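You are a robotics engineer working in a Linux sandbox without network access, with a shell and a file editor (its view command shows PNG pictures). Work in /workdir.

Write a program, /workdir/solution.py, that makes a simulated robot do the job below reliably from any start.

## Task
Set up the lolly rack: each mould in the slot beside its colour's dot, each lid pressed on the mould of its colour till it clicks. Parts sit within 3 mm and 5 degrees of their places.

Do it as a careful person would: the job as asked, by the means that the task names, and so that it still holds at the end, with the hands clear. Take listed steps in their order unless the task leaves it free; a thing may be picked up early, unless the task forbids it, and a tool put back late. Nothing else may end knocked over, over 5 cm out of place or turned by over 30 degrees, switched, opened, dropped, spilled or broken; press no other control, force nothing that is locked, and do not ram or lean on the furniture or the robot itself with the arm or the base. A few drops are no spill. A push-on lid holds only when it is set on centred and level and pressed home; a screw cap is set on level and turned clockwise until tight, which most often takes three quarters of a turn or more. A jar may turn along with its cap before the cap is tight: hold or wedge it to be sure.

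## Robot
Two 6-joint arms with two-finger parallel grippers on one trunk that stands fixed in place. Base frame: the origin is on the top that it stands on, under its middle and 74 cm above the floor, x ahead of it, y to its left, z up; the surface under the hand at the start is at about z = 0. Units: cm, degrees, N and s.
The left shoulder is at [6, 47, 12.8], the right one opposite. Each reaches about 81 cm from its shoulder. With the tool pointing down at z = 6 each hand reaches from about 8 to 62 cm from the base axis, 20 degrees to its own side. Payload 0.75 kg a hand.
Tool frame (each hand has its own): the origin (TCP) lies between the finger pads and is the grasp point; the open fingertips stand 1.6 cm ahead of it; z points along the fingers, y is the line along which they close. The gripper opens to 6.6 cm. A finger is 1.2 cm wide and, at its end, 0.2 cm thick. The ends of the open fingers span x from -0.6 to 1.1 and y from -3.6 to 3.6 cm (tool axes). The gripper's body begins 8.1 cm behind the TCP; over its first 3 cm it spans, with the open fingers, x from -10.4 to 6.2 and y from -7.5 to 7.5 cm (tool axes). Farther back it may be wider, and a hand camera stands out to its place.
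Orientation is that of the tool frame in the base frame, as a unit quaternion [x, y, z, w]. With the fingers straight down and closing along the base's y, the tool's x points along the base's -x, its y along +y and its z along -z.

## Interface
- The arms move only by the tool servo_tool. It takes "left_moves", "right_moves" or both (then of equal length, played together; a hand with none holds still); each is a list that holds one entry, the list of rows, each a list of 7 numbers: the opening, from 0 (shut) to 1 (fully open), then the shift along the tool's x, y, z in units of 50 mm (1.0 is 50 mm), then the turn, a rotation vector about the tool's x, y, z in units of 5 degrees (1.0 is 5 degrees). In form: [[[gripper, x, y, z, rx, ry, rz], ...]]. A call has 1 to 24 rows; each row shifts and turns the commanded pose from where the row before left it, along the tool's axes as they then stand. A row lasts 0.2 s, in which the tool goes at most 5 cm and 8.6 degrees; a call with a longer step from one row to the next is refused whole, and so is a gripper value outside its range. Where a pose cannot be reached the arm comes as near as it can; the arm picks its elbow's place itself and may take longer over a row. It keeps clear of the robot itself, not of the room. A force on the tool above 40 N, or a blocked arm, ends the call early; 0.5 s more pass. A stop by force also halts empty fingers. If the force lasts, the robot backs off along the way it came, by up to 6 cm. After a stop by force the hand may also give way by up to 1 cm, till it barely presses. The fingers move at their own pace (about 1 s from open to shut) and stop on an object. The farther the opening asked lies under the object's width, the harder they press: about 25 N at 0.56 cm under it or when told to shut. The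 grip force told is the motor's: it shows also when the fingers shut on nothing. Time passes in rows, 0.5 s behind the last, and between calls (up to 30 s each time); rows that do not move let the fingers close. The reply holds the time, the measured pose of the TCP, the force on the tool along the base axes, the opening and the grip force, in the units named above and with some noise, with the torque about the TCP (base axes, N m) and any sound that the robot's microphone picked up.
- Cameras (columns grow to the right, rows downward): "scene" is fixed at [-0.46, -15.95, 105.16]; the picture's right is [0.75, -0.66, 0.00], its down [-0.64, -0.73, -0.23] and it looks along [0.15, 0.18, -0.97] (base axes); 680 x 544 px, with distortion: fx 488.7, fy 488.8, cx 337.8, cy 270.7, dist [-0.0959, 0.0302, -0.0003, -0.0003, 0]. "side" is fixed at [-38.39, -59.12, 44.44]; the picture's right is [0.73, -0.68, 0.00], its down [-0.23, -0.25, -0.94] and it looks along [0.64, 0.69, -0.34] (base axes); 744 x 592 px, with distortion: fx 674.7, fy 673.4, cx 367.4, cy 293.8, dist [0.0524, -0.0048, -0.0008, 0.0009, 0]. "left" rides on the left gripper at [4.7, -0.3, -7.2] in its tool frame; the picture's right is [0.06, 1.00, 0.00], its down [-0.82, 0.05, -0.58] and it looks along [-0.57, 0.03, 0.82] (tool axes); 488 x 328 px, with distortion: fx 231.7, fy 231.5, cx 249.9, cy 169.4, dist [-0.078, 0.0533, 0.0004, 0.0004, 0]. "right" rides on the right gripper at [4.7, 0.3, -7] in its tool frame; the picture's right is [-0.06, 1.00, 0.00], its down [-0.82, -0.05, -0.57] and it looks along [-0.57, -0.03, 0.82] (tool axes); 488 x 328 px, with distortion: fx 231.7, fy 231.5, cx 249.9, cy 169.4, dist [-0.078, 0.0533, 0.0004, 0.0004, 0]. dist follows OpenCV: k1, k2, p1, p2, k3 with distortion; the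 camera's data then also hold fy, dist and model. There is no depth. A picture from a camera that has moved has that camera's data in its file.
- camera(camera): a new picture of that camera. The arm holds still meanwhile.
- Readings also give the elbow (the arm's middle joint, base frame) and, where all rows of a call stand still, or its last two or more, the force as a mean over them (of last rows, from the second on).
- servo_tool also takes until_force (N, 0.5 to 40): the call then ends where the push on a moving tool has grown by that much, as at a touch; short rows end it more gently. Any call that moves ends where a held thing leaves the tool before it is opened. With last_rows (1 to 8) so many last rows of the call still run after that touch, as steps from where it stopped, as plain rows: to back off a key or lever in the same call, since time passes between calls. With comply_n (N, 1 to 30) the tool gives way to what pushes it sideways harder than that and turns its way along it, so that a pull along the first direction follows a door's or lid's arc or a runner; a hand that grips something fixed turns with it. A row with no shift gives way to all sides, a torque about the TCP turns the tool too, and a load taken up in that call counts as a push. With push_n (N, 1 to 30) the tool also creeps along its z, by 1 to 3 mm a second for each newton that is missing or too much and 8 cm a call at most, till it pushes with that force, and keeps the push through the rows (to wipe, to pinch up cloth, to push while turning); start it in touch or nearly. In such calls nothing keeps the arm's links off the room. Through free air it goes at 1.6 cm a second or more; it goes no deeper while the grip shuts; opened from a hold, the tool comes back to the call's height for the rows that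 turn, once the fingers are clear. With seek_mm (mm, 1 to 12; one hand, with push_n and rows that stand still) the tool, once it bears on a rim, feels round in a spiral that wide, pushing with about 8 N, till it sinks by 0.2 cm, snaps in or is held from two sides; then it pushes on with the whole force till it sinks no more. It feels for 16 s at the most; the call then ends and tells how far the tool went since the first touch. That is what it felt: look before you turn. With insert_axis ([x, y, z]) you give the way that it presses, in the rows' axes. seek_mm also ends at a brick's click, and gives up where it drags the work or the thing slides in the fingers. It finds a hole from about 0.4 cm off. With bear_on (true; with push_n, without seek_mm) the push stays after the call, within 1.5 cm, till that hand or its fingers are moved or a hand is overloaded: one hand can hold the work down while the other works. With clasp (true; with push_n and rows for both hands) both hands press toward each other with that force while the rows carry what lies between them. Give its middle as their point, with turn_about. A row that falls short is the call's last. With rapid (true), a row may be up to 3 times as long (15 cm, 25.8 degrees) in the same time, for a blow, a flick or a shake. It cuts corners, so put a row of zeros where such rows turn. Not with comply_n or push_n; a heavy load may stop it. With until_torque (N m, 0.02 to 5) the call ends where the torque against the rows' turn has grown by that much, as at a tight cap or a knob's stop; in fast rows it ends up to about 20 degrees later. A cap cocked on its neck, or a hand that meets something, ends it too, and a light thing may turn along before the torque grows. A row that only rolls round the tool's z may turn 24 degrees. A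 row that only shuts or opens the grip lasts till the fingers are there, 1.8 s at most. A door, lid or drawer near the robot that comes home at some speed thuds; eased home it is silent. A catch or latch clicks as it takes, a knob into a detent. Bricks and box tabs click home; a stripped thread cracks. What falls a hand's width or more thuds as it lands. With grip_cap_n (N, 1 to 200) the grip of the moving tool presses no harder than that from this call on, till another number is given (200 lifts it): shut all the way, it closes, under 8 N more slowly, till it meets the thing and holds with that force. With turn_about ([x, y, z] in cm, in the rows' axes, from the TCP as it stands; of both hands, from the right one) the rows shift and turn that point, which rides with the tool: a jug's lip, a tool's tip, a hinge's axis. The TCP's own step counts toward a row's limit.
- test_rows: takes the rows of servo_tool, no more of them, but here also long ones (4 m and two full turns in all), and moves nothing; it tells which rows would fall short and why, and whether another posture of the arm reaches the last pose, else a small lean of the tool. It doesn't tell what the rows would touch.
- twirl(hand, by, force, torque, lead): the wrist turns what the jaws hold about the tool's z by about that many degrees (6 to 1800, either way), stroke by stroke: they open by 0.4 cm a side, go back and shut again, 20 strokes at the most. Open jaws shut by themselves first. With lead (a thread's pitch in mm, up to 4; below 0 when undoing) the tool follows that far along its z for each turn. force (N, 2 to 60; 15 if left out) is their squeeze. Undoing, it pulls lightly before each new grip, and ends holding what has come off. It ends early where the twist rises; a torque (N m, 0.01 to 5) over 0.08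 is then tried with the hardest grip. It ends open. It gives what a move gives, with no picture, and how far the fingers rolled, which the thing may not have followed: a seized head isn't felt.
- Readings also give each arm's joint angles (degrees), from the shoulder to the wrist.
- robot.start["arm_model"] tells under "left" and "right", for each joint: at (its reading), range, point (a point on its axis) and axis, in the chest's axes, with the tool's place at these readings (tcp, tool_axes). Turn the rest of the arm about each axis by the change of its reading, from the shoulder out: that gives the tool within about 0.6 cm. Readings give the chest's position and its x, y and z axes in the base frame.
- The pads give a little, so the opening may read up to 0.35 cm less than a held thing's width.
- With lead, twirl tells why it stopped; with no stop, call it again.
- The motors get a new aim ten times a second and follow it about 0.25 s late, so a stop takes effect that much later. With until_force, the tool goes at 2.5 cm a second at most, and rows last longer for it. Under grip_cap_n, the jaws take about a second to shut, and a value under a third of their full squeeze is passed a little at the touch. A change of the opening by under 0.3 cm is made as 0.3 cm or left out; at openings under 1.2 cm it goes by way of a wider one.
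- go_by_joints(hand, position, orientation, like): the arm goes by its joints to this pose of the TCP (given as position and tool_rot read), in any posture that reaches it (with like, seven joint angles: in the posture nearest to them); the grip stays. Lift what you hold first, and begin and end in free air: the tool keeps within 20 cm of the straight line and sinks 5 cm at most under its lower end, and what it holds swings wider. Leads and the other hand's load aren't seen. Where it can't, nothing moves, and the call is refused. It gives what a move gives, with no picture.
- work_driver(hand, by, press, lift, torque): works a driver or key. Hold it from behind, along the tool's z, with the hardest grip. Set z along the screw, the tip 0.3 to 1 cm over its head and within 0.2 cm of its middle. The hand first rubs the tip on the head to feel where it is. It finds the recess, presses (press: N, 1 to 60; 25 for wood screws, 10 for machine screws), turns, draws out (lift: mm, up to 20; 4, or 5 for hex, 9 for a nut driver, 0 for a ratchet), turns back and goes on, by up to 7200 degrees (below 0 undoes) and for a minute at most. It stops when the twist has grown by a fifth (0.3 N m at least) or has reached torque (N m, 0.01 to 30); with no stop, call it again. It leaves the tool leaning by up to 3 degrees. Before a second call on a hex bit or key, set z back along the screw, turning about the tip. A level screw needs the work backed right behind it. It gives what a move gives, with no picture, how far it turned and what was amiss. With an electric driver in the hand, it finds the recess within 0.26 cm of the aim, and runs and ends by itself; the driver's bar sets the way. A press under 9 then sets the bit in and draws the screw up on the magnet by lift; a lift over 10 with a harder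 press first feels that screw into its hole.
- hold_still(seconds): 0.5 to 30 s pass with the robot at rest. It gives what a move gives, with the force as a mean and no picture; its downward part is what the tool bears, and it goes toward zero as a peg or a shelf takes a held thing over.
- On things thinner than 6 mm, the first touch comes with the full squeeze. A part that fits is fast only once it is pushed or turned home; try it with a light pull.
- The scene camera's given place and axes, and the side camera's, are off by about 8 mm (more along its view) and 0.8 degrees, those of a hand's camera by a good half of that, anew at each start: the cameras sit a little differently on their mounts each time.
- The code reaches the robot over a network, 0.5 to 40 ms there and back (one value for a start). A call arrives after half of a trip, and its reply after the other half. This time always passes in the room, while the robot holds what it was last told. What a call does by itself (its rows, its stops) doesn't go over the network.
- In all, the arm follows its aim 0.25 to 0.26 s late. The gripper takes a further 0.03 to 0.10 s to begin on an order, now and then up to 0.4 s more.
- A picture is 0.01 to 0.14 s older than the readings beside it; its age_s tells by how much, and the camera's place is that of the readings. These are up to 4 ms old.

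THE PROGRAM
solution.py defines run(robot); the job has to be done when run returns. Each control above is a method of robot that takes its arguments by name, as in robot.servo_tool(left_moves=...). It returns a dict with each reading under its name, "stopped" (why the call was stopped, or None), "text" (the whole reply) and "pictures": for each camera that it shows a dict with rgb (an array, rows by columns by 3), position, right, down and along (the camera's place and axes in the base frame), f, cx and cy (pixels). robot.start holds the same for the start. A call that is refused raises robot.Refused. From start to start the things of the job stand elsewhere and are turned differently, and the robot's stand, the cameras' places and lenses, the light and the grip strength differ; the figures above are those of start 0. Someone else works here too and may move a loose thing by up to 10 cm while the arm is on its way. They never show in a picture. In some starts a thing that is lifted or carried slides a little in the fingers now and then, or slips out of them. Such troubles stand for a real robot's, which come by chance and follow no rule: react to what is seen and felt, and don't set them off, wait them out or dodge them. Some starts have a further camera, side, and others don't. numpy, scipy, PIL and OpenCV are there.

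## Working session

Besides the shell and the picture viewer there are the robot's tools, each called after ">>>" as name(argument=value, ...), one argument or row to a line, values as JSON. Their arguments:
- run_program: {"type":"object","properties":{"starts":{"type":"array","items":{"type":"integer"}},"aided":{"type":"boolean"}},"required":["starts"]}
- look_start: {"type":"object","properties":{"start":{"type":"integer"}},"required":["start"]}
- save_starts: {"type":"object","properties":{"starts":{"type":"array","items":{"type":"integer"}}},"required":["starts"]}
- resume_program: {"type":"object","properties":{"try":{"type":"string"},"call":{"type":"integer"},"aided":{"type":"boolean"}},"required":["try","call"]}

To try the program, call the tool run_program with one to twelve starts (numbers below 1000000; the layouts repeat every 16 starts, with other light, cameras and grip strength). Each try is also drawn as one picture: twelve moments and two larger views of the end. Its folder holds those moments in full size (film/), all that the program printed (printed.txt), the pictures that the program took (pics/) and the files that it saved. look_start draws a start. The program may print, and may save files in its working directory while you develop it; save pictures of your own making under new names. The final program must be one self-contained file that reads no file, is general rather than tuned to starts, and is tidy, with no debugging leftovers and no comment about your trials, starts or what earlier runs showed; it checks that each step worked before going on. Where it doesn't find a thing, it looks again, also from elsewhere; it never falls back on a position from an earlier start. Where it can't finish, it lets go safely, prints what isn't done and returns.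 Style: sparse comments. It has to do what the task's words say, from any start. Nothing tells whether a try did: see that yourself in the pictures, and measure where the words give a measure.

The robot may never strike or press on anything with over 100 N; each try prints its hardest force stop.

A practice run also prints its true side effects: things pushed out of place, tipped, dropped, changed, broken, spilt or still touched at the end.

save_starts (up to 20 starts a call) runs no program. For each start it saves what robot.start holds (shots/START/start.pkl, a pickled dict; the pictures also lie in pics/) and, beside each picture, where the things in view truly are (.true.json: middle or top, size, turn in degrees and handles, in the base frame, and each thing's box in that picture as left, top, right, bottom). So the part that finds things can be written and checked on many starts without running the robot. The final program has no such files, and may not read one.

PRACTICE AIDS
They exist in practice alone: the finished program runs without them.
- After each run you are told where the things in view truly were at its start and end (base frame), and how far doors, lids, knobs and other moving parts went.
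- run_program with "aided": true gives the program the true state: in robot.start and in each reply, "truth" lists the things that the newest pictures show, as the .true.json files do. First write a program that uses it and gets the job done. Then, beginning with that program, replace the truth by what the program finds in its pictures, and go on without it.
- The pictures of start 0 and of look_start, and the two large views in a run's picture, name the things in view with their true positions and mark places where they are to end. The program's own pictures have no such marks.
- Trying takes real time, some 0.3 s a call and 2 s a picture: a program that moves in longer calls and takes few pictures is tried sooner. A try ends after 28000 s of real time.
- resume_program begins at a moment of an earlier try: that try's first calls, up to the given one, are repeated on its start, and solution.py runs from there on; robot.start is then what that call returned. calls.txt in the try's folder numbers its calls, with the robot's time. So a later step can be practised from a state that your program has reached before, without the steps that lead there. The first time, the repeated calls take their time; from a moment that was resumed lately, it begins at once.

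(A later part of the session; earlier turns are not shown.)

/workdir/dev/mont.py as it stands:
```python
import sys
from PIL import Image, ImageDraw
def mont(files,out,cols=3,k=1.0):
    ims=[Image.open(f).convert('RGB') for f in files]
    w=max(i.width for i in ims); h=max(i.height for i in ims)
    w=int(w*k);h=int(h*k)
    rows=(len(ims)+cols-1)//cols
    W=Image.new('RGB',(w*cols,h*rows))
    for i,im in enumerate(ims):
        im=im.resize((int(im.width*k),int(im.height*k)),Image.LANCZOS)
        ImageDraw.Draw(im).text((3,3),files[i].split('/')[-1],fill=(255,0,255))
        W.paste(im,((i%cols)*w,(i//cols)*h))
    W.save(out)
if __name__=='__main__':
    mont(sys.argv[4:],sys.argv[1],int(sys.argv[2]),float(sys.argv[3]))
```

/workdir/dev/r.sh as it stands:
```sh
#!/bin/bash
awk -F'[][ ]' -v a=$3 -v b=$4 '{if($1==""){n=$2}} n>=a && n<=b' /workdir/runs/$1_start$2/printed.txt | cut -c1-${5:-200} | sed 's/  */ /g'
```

View /workdir/dev/a.png

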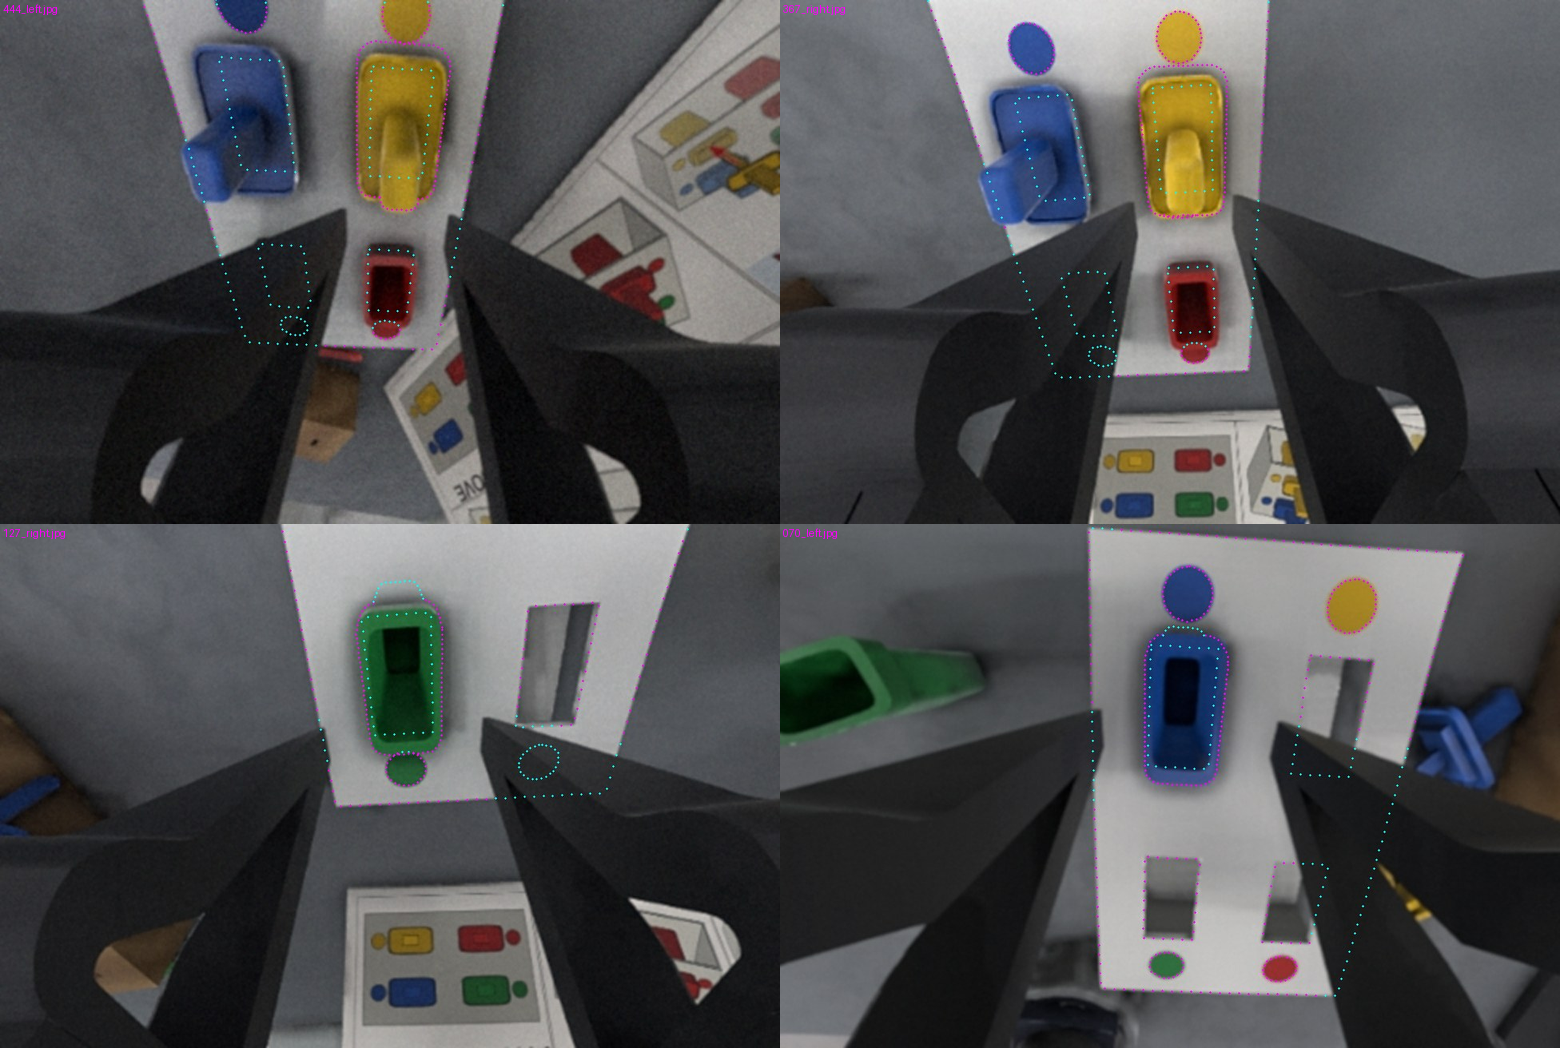

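```bash
cd /workdir; d=runs/015_start14/ov; python3 dev/mont.py dev/a.png 2 0.8 $d/432_left.jpg $d/436_left.jpg $d/445_left.jpg $d/447_left.jpg; dev/r.sh 015 1 359 376; dev/r.sh 015 8 834 847;  dev/r.sh 015 6 291 304; dev/r.sh 015 10 175 186
```

```text
[359 589s] shut 1.90
[362 592s] held yellow lid q 0.73 w 1.67 change [-0.22 0.04 1.06 -0.16 -0.02 -0.12] vs Hx28 [-0.33 -0.1 1.11 -0.39 -0.83 -0.37] true [34.9, 16.0, 21.3] yaw 171.0 tilt 66
[363 599s] plan yellow lid fit
[366 606s] rack left True share 1.00 n 47 moved [-0.04 -0. -0.08 0.05 0.03 0.11]
[366 606s] held yellow lid q 0.65 w 1.67 change [-0.01 0.01 -0.01 -0.26 -0.34 0.26] vs Hx28 [-0.34 -0.09 1.1 -0.64 -1.17 -0.11] true [29.5, -7.1, 19.9] yaw -13.0 tilt 1
[368 610s] settle 1 calls [-0.12 0.12 -0.28] -> [ 0.06 0.02 -0.54 -0.02 -0.27 -0.08]
[369 610s] rack left True share 0.98 n 85 moved [-0.03 0.05 -0.05 0.48 -0.03 0. ]
[369 610s] held yellow lid q 0.63 w 1.67 change [-0.08 -0. 0.05 0.16 -3.97 0.08] vs Hx21 [-0.13 -0.09 1.02 -0.48 1.86 -0.09] true [29.5, -7.2, 16.1] yaw -13.0 tilt 0
[370 614s] down z 18.7 F [ 0. -0.1 0.5] off [-0.15 0.12 0.18 0.01 -0.2 0.14]
[371 615s] down z 17.8 F [-2.7 3.4 -1.8] off [-0.25 0.06 -0.48 0.14 0.32 -0.15]
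[372 618s] down z 14.6 F [-1.1 0. 13.5] off [-0.45 -0.21 2.62 -2.97 -0.67 -0.07]
Setback with the yellow lid: its stick does not go in.
[376 626s] rack scene True share 0.91 n 158 moved [ 0. -0.01 0.06 0.01 0.04 -0.03]
[376 626s] survey yl:23,52/23 rl:42,-31/2 
[376 626s] plan yellow lid fit
[834 1348s] shut 1.89
[837 1351s] held red lid q 0.64 w 1.65 change [-0.3 -0.1 1.1 -0.22 -4.56 0.23] vs Hx21 [-0.01 0.02 0.97 -0.05 2.4 0.03] true [32.8, 2.6, 17.4] yaw 147.0 tilt 83
[838 1357s] plan red lid fit
[841 1364s] rack left True share 0.90 n 115 moved [ 0.04 -0.11 0.05 -0.05 0.18 0.16]
[841 1364s] held red lid q 0.54 w 1.65 change [-0.06 0. 0.2 0.24 -0.48 -0.15] vs Hx21 [-0.07 0.03 1.18 0.2 1.91 -0.12] true [28.7, -7.4, 17.5] yaw -5.0 tilt 4
[842 1367s] down z 18.9 F [-1.8 4.3 -2.5] off [ 0.01 0.08 -0.32 0.31 -0.17 -0.07]
[843 1368s] down z 18.0 F [ 1.8 -3.5 7.4] off [-0.01 0.06 0.45 -0.42 -0.21 0.02]
[844 1371s] !!MOVED red mould [28.7, -8.5, 5.0] at 843 -> [28.6, -8.9, 5.2] -5.0 9
[844 1371s] down z 14.8 F [-0.9 -0.4 13.3] off [-0.21 -0.41 3.41 -4.12 -1.28 -0.03]
Setback with the red lid: its stick does not go in.
[845 1373s] !!MOVED red mould [28.6, -8.9, 5.2] at 844 -> [28.7, -8.4, 5.0] -5.0 0
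[847 1378s] rack scene True share 1.00 n 168 moved [-0.02 0.04 0.02 -0. -0.04 -0.11]
[847 1378s] survey gm:28,-15/9 ym:36,28/90 gl:55,-42/103 yl:41,28/115 rl:24,52/22 
[847 1378s] plan red lid fit
[291 504s] shut 1.89
[294 507s] held yellow lid q 0.61 w 1.67 change [-0.24 0.06 1.02 -0.25 -3.76 -0.91] vs Hx28 [-0.17 -0. 0.99 -0.6 -3.59 -1.32] true [36.0, 5.1, 18.8] yaw 124.0 tilt 52
[296 518s] plan yellow lid fit
[298 523s] rack left True share 1.00 n 68 moved [-0.06 0.09 -0.09 0.21 0.22 -0.09]
[298 523s] held yellow lid q 0.60 w 1.67 change [-0.04 0.03 0.09 0.38 -2.1 0.77] vs Hx21 [ 0.08 0.03 0.95 -0.14 1.31 -0.58] true [25.9, -8.6, 17.5] yaw 7.0 tilt 2
[299 527s] down z 18.7 F [ 0.4 1.7 -1.2] off [ 0.02 0. -0.38 0.27 0.07 0.08]
[300 528s] down z 17.8 F [ 1.3 -5.1 2.5] off [ 0.04 -0.05 -0.48 0.29 0.08 0.16]
[301 530s] down z 14.6 F [-1. 2.6 10. ] off [-0.04 -0.23 2.56 -2.88 -0.94 0.07]
Setback with the yellow lid: its stick does not go in.
[304 538s] rack scene True share 1.00 n 205 moved [ 0.01 0.01 0.02 -0.01 -0. 0.02]
[304 538s] survey bm:26,-4/2 bl:25,-20/103 gl:40,-34/102 yl:23,52/22 rl:30,-36/102 
[304 538s] plan yellow lid fit
[176 303s] see blue lid q 0.74 [ 0. 0.01 -0.05 0.42 0.27 1.16] 
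[178 305s] see blue lid q 0.76 [-0.01 0.04 0.04 -0.09 0.19 -0.21] 
[179 306s] shut 1.69
[181 309s] held blue lid q 0.69 w 1.69 change [-0.19 -0.05 0.91 -0.18 2.17 0.66] vs Hx14 [-0.12 0.06 0.88 -0.2 2.04 1.05] true [32.1, -22.2, 16.3] yaw -143.0 tilt 3
[181 309s] plan blue lid fit
[183 314s] rack right True share 1.00 n 95 moved [-0.1 0.12 0.07 -0.11 -0.3 -0.01]
[183 314s] held blue lid q 0.54 w 1.69 change [-0.06 -0.03 -0.11 0.55 -9.87 -0.84] vs Hx7 [ 0.13 0.03 0.71 0.27 -0.83 0.21] true [30.7, 2.3, 17.7] yaw 150.0 tilt 4
Setback with the blue lid: the right arm cannot go straight there.
[186 321s] rack scene True share 1.00 n 189 moved [-0.02 0.02 0.02 -0.06 0.01 0.01]
[186 321s] survey bl:24,-52/6 gl:39,-37/104 yl:17,-30/104 rl:39,-24/7 
[186 321s] plan blue lid hand over L Tx75 > hand over R Hx14 > fit
```

View /workdir/dev/a.png

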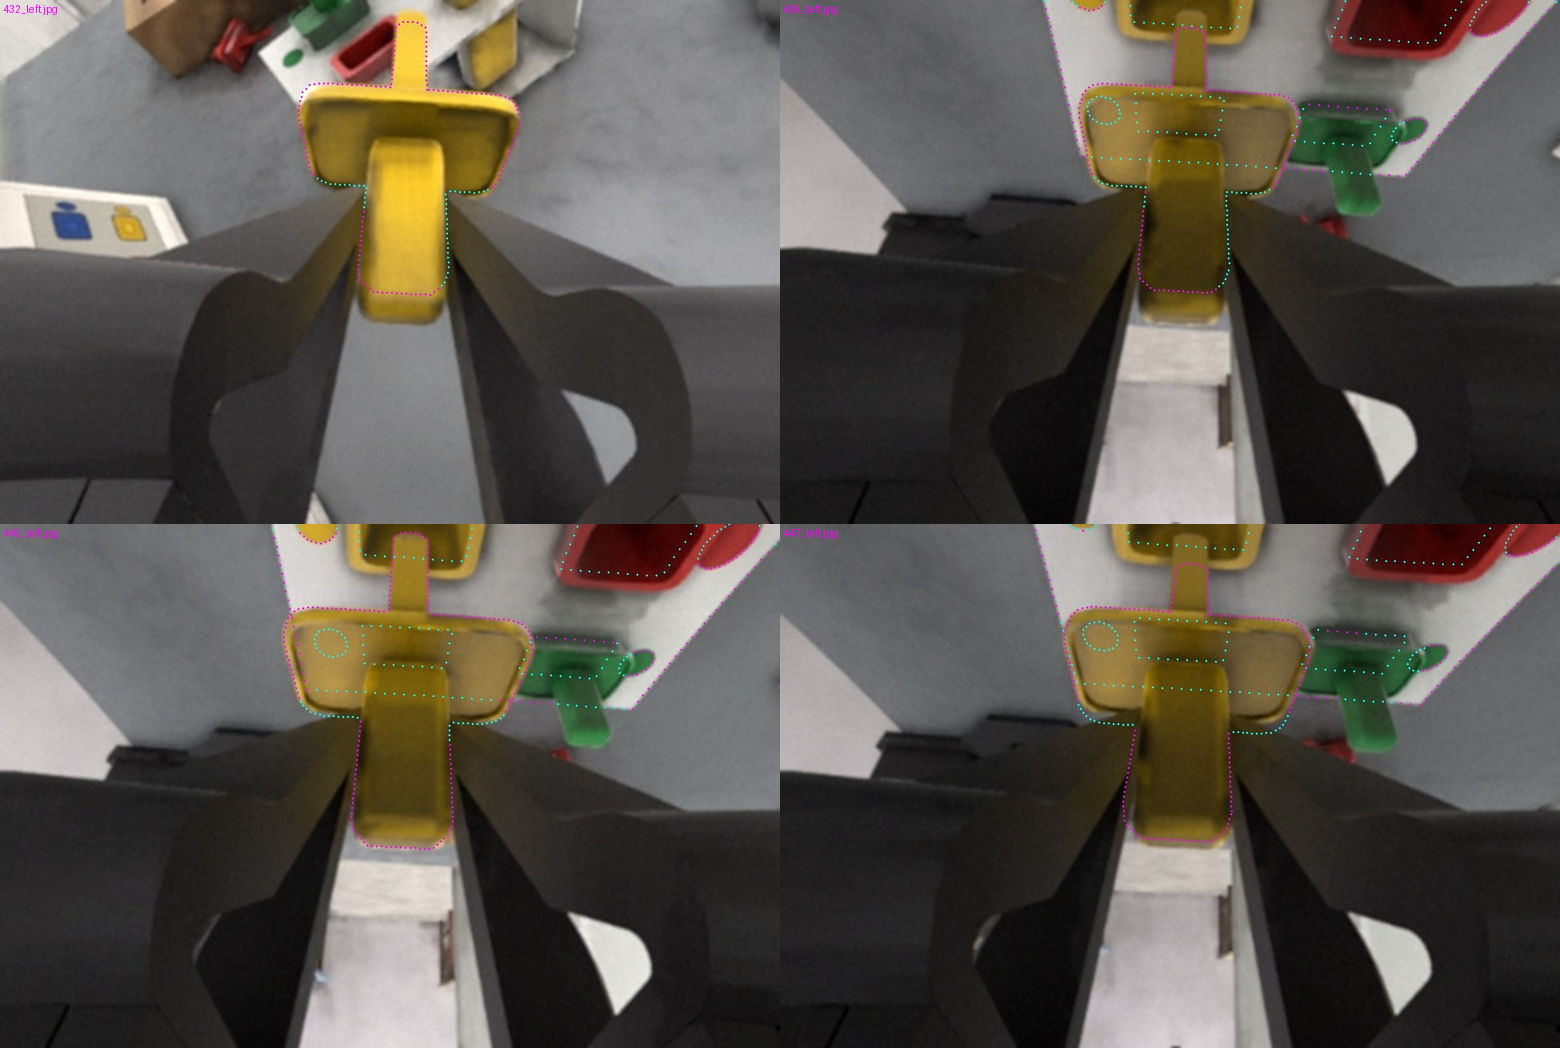

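```bash
cd /workdir; wc -l src/*; ls dev runs; cat src/geo.py src/shapes.py src/kin.py
```

```text
      0 src/__pycache__
    174 src/arm.py
     72 src/calib.py
    302 src/find.py
    166 src/geo.py
    370 src/job.py
     85 src/kin.py
    219 src/plan.py
    118 src/shapes.py
    259 src/vision.py
     75 src/world.py
   1840 total
dev:
__pycache__
a.png
b.png
col.py
dv.py
ex.py
f1.py
f2.py
fi1.py
fr1.py
gr1.py
harness.py
ih1.py
ih10.py
ih11.py
ih12.py
ih2.py
ih3.py
ih4.py
ih5.py
ih6.py
ih7.py
ih8.py
ih9.py
k1.py
mont.py
pl1.py
pl2.py
q.sh
r.sh
replay.py
rk1.py
rk2.py
rk3.py
scene0.png
scene1.png
scene2.png
scene3.png
se1.py
sh1.py
sh2.py
simple.py
tk.py
truth.py
z1.py

runs:
002_start3
003_start11
004_start3
005_start3
007_start11
008_start3
009_start3
010_start3
011_start3
012_start3
013_start3
014_start0
014_start3
015_start1
015_start10
015_start14
015_start5
015_start6
015_start8
"""Sets up the lolly rack: each mould in the slot by its colour's dot, then each lid pressed onto its mould."""

import heapq
import itertools
import math

import cv2
import numpy as np
from scipy.spatial.transform import Rotation

X, Y, Z = np.eye(3)
HANDS = ("left", "right")
OTHER = {"left": "right", "right": "left"}


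class Trouble(Exception):
    """A step did not work out."""


# Poses are 4 x 4 matrices in cm; small changes are six numbers: a shift and a rotation vector.

def norm(v):
    return np.linalg.norm(v, axis=-1)


def unit(v):
    v = np.asarray(v, float)
    return v / np.maximum(norm(v), 1e-12)[..., None]


def rot(vec):
    return cv2.Rodrigues(np.asarray(vec, float).reshape(3, 1))[0]


def rotvec(R):
    return Rotation.from_matrix(R).as_rotvec()


def turn(axis, degrees):
    return rot(unit(axis) * math.radians(degrees))


def between(a, b):
    return np.degrees(np.arccos(np.clip((unit(a) * unit(b)).sum(-1), -1, 1)))


def pose(R=np.eye(3), p=(0, 0, 0)):
    T = np.zeros(np.broadcast_shapes(np.shape(R)[:-2], np.shape(p)[:-1]) + (4, 4))
    T[..., :3, :3], T[..., :3, 3], T[..., 3, 3] = R, p, 1
    return T


def inv(T):
    return pose(T[:3, :3].T, -T[:3, :3].T @ T[:3, 3])


def apply(T, pts):
    return np.asarray(pts, float) @ T[:3, :3].T + T[:3, 3]


def shifted(T, v):
    return pose(T[..., :3, :3], T[..., :3, 3] + v)


def backed(T, distance):
    return shifted(T, -distance * T[..., :3, 2])


def nudged(T, d):
    """T shifted by d[:3] and turned about its own origin by d[3:], both in the outer frame."""
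    return pose(rot(d[3:]) @ T[:3, :3], T[:3, 3] + d[:3])


def offset(A, B):
    """The d with nudged(A, d) == B."""
    return np.concatenate([B[:3, 3] - A[:3, 3], rotvec(B[:3, :3] @ A[:3, :3].T)])


def gap(A, B):
    """Distance in cm and angle in degrees between poses."""
    cosine = ((A[..., :3, :3] * B[..., :3, :3]).sum((-1, -2)) - 1) / 2
    return norm(A[..., :3, 3] - B[..., :3, 3]), np.degrees(np.arccos(np.clip(cosine, -1, 1)))


def line(A, B, count):
    """So many poses from A, which is left out, to B."""
    d = offset(A, B)
    return np.array([nudged(A, d * (i + 1) / count) for i in range(count)])


def flat(x, y, yaw, z=0.0):
    return pose(turn(Z, yaw), (x, y, z))


def yaw_of(T):
    return math.degrees(math.atan2(T[1, 0], T[0, 0]))


def spread(shift, degrees, R=np.eye(3), lever=np.zeros(3)):
    """Covariance of a pose from its deviations along and about the axes R; the lever leads from the pivot to it."""
    both = np.block([[R, np.cross(R.T, lever).T], [0 * R, R]])
    sigma = np.concatenate([np.broadcast_to(shift, 3), np.radians(np.broadcast_to(degrees, 3))])
    return both @ np.diag(sigma ** 2) @ both.T


def ramp(v, low, high):
    return np.clip((v - low) / (high - low), 0, 1)


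def pointing(p, yaw, tilt=0.0, lean=0.0):
    """A tool pose with the fingers down, tipped toward the camera's heading (yaw) and leaned sideways."""
    return pose(turn(Z, yaw) @ turn(Y, -tilt) @ np.diag([-1.0, 1, -1]) @ turn(X, lean), p)


# A box is a pose whose last row holds its half sizes.

def box(x, y, z):
    low, high = np.array([x, y, z], float).T
    B = pose(p=(low + high) / 2)
    B[3, :3] = (high - low) / 2
    return B


def placed(T, boxes):
    T, boxes = np.asarray(T)[..., None, :, :], np.asarray(boxes)
    out = np.empty(T.shape[:-3] + boxes.shape)
    out[..., :3, :], out[..., 3, :] = T[..., :3, :3] @ boxes[:, :3], boxes[:, 3]
    out[..., :3, 3] += T[..., :3, 3]
    return out


def corners(B):
    return apply(B, np.array(list(itertools.product((-1, 1), repeat=3))) * B[3, :3])


def bottom(boxes):
    return (boxes[..., 2, 3] - (np.abs(boxes[..., 2, :3]) * boxes[..., 3, :3]).sum(-1)).min(-1)


def separation(a, b):
    """Lower bounds on the distances between paired boxes, below zero where they overlap."""
    u, v = a[:, :3, :3].transpose(0, 2, 1), b[:, :3, :3].transpose(0, 2, 1)
    axes = np.concatenate([u, v, unit(np.cross(u[:, :, None], v[:, None]).reshape(-1, 9, 3) + 1e-6)], 1)
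    apart = np.abs(axes @ (a[:, :3, 3:] - b[:, :3, 3:]))
    for c in (a, b):
        apart -= np.abs(axes @ c[:, :3, :3]) @ c[:, 3, :3, None]
    return apart.max((1, 2))


def clearance(A, B, most=4.0):
    """The least distance of each set of boxes in A from the boxes B, up to the given most."""
    each = A.reshape(-1, 4, 4)
    local = each[:, :3, 3] @ B[:, :3, :3] - B[:, None, :3, 3] @ B[:, :3, :3]
    j, i = np.nonzero(norm(np.maximum(np.abs(local) - B[:, None, 3, :3], 0)) - norm(each[:, 3, :3]) < most)
    least = np.full(len(each), float(most))
    np.minimum.at(least, i, separation(each[i], B[j]))
    return least.reshape(A.shape[:-2]).min(-1)


def hidden(eye, pts, boxes):
    """Whether a box stands between the eye and each point."""
    start = (eye - boxes[:, None, :3, 3]) @ boxes[:, :3, :3]
    way = (pts - eye) @ boxes[:, :3, :3] + 1e-9
    t0, t1 = (-boxes[:, None, 3, :3] - start) / way, (boxes[:, None, 3, :3] - start) / way
    near, far = np.minimum(t0, t1).max(-1), np.maximum(t0, t1).min(-1)
    return ((near < far) & (near > 0) & (near < 1 - 0.3 / norm(pts - eye))).any(0)
from geo import *


# Shapes. A mould's origin is the middle of its mouth and a lid's the middle of its plate's underside,
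# so the two coincide once the lid is home. The rack's and the holder's origin is the middle of the top.

COLOURS = ("blue", "green", "yellow", "red")
RACK_TOP, HOLDER_TOP = 8.2, 6.8
MOULD_HEIGHT, COLLAR, PLUG, STICK_END, HANDLE_END = 8.8, 1.2, 0.6, 6.1, 4.8
QUADRANTS = ((1, 1), (-1, 1), (-1, -1), (1, -1))
SLOT, SLOT_HALF, DOT, DOT_RADIUS = (4.5, 3.0), (2.35, 1.25), (8.63, 3.0), 0.91
HALF_TURN = flat(0, 0, 180)
WIDEST, PAD = 6.6, 0.3


def ring(hx, hy, z, radius=0.0):
    """Corners of a rounded rectangle, counter-clockwise."""
    steps = np.radians([0, 30, 60, 90] if radius else [0])
    return np.array([(sx * (hx - radius) + radius * math.cos(k * math.pi / 2 + a),
                      sy * (hy - radius) + radius * math.sin(k * math.pi / 2 + a), z)
                     for k, (sx, sy) in enumerate(QUADRANTS) for a in steps])


class Shape:
    """Convex pieces for the outline, boxes around them for clearance, and points spread through them."""

    def __init__(self, name, pieces):
        self.name = name
        self.pieces = [np.vstack(rings) for rings in pieces]
        self.boxes = np.array([box(*zip(p.min(0), p.max(0))) for p in self.pieces])
        self.vertices = np.vstack(self.pieces)
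        self.middle = (self.vertices.min(0) + self.vertices.max(0)) / 2
        grids = [itertools.product(*(np.linspace(-0.7 * h, 0.7 * h, min(7, 1 + round(2 * h))) for h in B[3, :3]))
                 for B in self.boxes]
        self.points = np.vstack([apply(B, list(grid)) for B, grid in zip(self.boxes, grids)])

    def at(self, T):
        return [apply(T, p) for p in self.pieces]

    def apart(self, A, B):
        """How far the shape moves between two poses, at most; a half turn about its axis changes nothing."""
        return min(norm(apply(A, self.vertices) - apply(T, self.vertices)).max() for T in (B, B @ HALF_TURN))


MOULD = Shape("mould", [[ring(2.7, 1.38, 0, 0.65), ring(2.7, 1.38, -COLLAR, 0.65)],
                        [ring(2.3, 1.17, -COLLAR, 0.5), ring(2.05, 1.1, -MOULD_HEIGHT, 0.5)]])
MOUTH, MOULD_FLOOR = ring(2.14, 1.09, 0, 0.5), ring(2.0, 0.97, -8.5, 0.3)
LID = Shape("lid", [[ring(1.0, 0.58, 0.37, 0.28), ring(1.0, 0.58, 4.47, 0.28), ring(0.67, 0.3, HANDLE_END)],
                    [ring(0.56, 0.15, -PLUG), ring(0.56, 0.15, -5.75), ring(0.26, 0.15, -STICK_END)],
                    [ring(2.87, 1.6, 0, 0.6), ring(2.87, 1.6, 0.48, 0.6)],
                    [ring(1.98, 0.88, 0), ring(1.98, 0.88, -PLUG)]])
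RIM = ring(2.77, 1.57, 0.48, 0.65)
RACK = Shape("rack", [[ring(10.5, 6.5, 0), ring(10.5, 6.5, -RACK_TOP)]])
HOLDER = Shape("holder", [[ring(11.8, 4, 0), ring(11.8, 4, -HOLDER_TOP)]])

# The leaflet's origin is the middle of its foot, with x pointing to its back.
BOARD = pose(turn(Y, 35))
PAGE = apply(BOARD, [(0, 21, 0), (0, 21, 29.7), (0, -21, 29.7), (0, -21, 0)])
LEAFLET = Shape("leaflet", [[ring(9.6, 21, 0) + 9.6 * X, ring(0.3, 21, 26.5) + 18.9 * X]])
LEAFLET.boxes = np.vstack([placed(BOARD, [box((0, 3), (-21, 21), (0, 32.4))]), [box((9.5, 19.3), (-21, 21), (0, 13))]])

TABLE = np.array([box((-40, 110), (-150, 150), (-30, 0))])
TRUNK = np.array([box((-5.5, 5.5), (-5.5, 5.5), (0, 5)), box((-25, 4), (-4, 4), (5, 12)),
                  box((-25, 2), (-3, 3), (12, 52)), box((-25, 6), (-11, 11), (52, 75))])
ARM_BASE = np.vstack([placed(flat(0, 0, yaw), [box((-10, 10), (-4.2, 4.2), (0, 1.8))]) for yaw in (0, 45, 90, 135)]
                     + [placed(flat(0, 0, yaw), [box((-6, 6), (-3.5, 3.5), (0, 9))]) for yaw in (0, 60, 120)]
                     + [[box((-4.5, 4.5), (-4.5, 4.5), (9, 18)), box((-22, -6), (-5, 5), (0, 6))]])
UPPER_ARM, FOREARM = np.array([box((-4, 4), (-3.5, 3.5), (6, 35))]), np.array([box((-5, 5), (-3.5, 3.5), (-4, 27))])
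PALM = np.array([box((-2.5, 2.5), (-7.5, 7.5), (-10, -7.3)), box((2.5, 6.2), (-1.2, 1.2), (-9.4, -7.1)),
                 box((-11.7, -3), (-2.5, 2.5), (-13.9, -9.3)), box((-3.6, 3.6), (-3.6, 3.6), (-23.5, -10))])
FINGER = np.array([box((-0.35, 1.0), (0, 0.45), (0.9, 1.6)), box((-0.7, 1.15), (0.05, 0.8), (0.1, 0.9)),
                   box((-1.1, 1.4), (0.15, 1.25), (-1.0, 0.1)), box((-1.65, 1.7), (0.25, 1.85), (-2.5, -1.0)),
                   box((-2.3, 2.1), (0.4, 2.5), (-4.0, -2.5)), box((-2.6, 3.15), (0.5, 2.7), (-7.3, -4.0))])


def gripper(width):
    """The boxes of a hand in its tool frame, the fingers first."""
    finger = placed(pose(p=Y * width / 2), FINGER)
    return np.vstack([finger, placed(np.diag([1.0, -1, 1, 1]), finger), PALM])


class Grasp:
    """A way to hold a part: by its head (collar, handle) or tail (body, stick), with the fingers closing
    in a direction about its axis, and the tool pitched from that axis. T is the tool in the part's frame."""

    def __init__(self, shape, head, yaw, pitch):
        self.head, self.pitch, self.across = head, pitch, yaw % 180 == 90
        height = {MOULD: (-5.5, -0.6), LID: (-3.9, 2.6)}[shape][head]
        ahead = 0.9 if shape is LID and head and abs(pitch) > 45 else 0.7 if shape is MOULD and head else 0.4
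        self.T = pointing(height * Z, yaw, pitch) @ pose(p=(-PAD, 0, -ahead))
        self.width = 2 * shape.boxes[0 if head else 1][3, 0 if self.across else 1]
        self.opening = min(WIDEST, max(self.width + 1.4, 2.0))
        self.way_in = np.array([backed(self.T, distance) for distance in (0, 1.5, 3.5)])
        self.sweep = placed(self.way_in, gripper(self.opening))
        others = np.delete(shape.boxes, 0 if head else 1, 0)
        self.fits = min(clearance(placed(self.T, gripper(self.width)), others), clearance(self.sweep, shape.boxes).min()) > 0.2


HEAD_PITCHES = (0, 7, 14, 21, 28, 36, 45, 60, 75, 90, 105)
TAIL_PITCHES = (60, 75, 90, 105, 120, 140, 160, 180)
GRASPS = {shape: [g for head, pitches in ((True, HEAD_PITCHES), (False, TAIL_PITCHES)) for yaw in (0, 90, 180, 270)
                  for pitch in sorted({*pitches, *(-p for p in pitches if p < 180)})
                  if (g := Grasp(shape, head, yaw, pitch)).fits] for shape in (MOULD, LID)}


def resting(shape, R, floor=0.0):
    return pose(R, Z * (floor - (shape.vertices @ R[2]).min()))


# The poses in which a part may come to rest, but for place and heading; each with its support and likelihood.
RESTS = {MOULD: [(resting(MOULD, np.eye(3)), None, 1.0), (pose(p=Z * (RACK_TOP + COLLAR)), RACK, 1.0),
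                 (resting(MOULD, turn(X, 180)), None, 0.85)]
         + [(resting(MOULD, R, floor), support, 0.9) for R in (turn(X, 87.3), turn(Y, 85.1))
            for floor, support in ((0, None), (RACK_TOP, RACK))],
         LID: [(resting(LID, turn(X, 103)), None, 1.0), (pose(p=Z * (HOLDER_TOP + PLUG)), HOLDER, 1.0),
               (pose(p=Z * (RACK_TOP + COLLAR)), RACK, 0.95), (resting(LID, turn(X, 103), RACK_TOP), RACK, 0.85),
               (resting(LID, turn(X, 103), HOLDER_TOP), HOLDER, 0.85)]
         + [(resting(LID, R), None, 0.85) for R in (turn(X, 76.5), turn(Y, 114), turn(Y, 67.5))]}
from shapes import *


def tool_pose(reply, hand):
    return pose(Rotation.from_quat(reply[hand + "_tool_rot"]).as_matrix(), reply[hand + "_position"])


class Kinematics:
    """A six-joint arm with a spherical wrist. Joints, in degrees: heading, upper arm from the upright,
    elbow, forearm roll, wrist bend, tool spin. Only elbow-up postures with a bent wrist are used."""

    def __init__(self, start, hand):
        model, chest = start["arm_model"][hand], pose(np.array(start["chest axes"]).T, start["chest position"])
        at, limits = np.array(model["at"]), np.array(model["range"])
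        points = apply(chest, model["point"])
        self.shoulder, elbow, wrist = points[1], points[3], points[5]
        self.upper, self.fore = norm(elbow - self.shoulder), norm(wrist - elbow)
        self.hand = norm(apply(chest, model["tcp"]) - wrist)
        out = np.cross(chest[:3, :3] @ model["axis"][1], Z)
        upper, fore = (math.degrees(math.atan2(v @ out, v[2])) for v in (elbow - self.shoulder, wrist - elbow))
        self.limits = np.array([(-135, 135), limits[1] + upper - at[1], (8, limits[3][1] + fore - upper - at[3]),
                                (-140, 140), (14, limits[5][1]), limits[6]], float)
        self.base = placed(pose(p=self.shoulder * (1, 1, 0)), ARM_BASE)

    @staticmethod
    def link(heading, lean):
        """The axes of a link: under it, to its side and along it."""
        out = np.cos(heading) * X + np.sin(heading) * Y
        return (out * np.cos(lean) - Z * np.sin(lean), np.cos(heading) * Y - np.sin(heading) * X,
                out * np.sin(lean) + Z * np.cos(lean))

    def frames(self, q):
        """The poses of the upper arm, the forearm and the tool, and the axis of the wrist's bend."""
        heading, upper, bow, roll, bend, spin = np.moveaxis(np.radians(q), -1, 0)[..., None]
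        first = pose(np.stack(self.link(heading, upper), -1), self.shoulder)
        under, side, along = self.link(heading, upper + bow)
        elbow = self.shoulder + self.upper * first[..., :3, 2]
        pin = side * np.cos(roll) - under * np.sin(roll)
        toward = under * np.cos(roll) + side * np.sin(roll)
        z = along * np.cos(bend) + toward * np.sin(bend)
        across = toward * np.cos(bend) - along * np.sin(bend)
        axes = np.stack([across * np.cos(spin) + pin * np.sin(spin), pin * np.cos(spin) - across * np.sin(spin), z], -1)
        return (first, pose(np.stack([under, side, along], -1), elbow),
                pose(axes, elbow + self.fore * along + self.hand * z), pin)

    def forward(self, q):
        return self.frames(q)[2]

    def levers(self, q, point, force):
        """The torque about each joint of a force at a point of the tool."""
        first, second, T, pin = self.frames(q)
        wrist = T[:3, 3] - self.hand * T[:3, 2]
        origins = np.array([self.shoulder, self.shoulder, second[:3, 3], wrist, wrist, wrist])
        axes = np.array([Z, first[:3, 1], first[:3, 1], second[:3, 2], pin, T[:3, 2]])
        return (np.cross(apply(T, point) - origins, force) * axes).sum(1)

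    def load(self, q):
        """The lever of the hand's weight about each joint, in units of 40 cm."""
        return self.levers(q, -8 * Z, -Z) / 40

    def joints(self, T):
        """The posture for a tool pose, whatever the limits; stretched out where the pose is too far."""
        z = T[..., :3, 2]
        w = T[..., :3, 3] - self.hand * z - self.shoulder
        d = np.clip(norm(w), 1.0, self.upper + self.fore - 1e-6)
        heading, slope = np.arctan2(w[..., 1], w[..., 0]), np.arctan2(norm(w[..., :2]), w[..., 2])
        upper = slope - np.arccos((self.upper ** 2 + d * d - self.fore ** 2) / (2 * self.upper * d))
        fore = slope + np.arccos((self.fore ** 2 + d * d - self.upper ** 2) / (2 * self.fore * d))
        under, side, along = self.link(heading[..., None], fore[..., None])
        roll = np.arctan2((z * side).sum(-1), (z * under).sum(-1))
        pin = side * np.cos(roll)[..., None] - under * np.sin(roll)[..., None]
        spin = np.arctan2((pin * T[..., :3, 0]).sum(-1), (pin * T[..., :3, 1]).sum(-1))
        return np.degrees(np.stack([heading, upper, fore - upper, roll, np.radians(between(z, along)), spin], -1))

    def room(self, q):
        """Degrees left to the nearest limit; a wrist that nears the shoulder's axis counts as one."""
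        out = self.upper * np.sin(np.radians(q[..., 1])) + self.fore * np.sin(np.radians(q[..., 1] + q[..., 2]))
        return np.minimum(np.minimum(q - self.limits[:, 0], self.limits[:, 1] - q).min(-1), 3 * (out - 6))

    def strain(self, T):
        """A cost for poses near the limits or the end of the reach, infinite for those too near."""
        q = self.joints(T)
        room = self.room(q)
        cost = 2 * ramp(room, 22, 6) ** 2 + 3 * ramp(q[..., 2], 48, 16) ** 2 + (q[..., 3] / 120) ** 2 + (q[..., 5] / 220) ** 2
        return np.where(room > 6, cost, np.inf)wc: src/__pycache__: Is a directory
```

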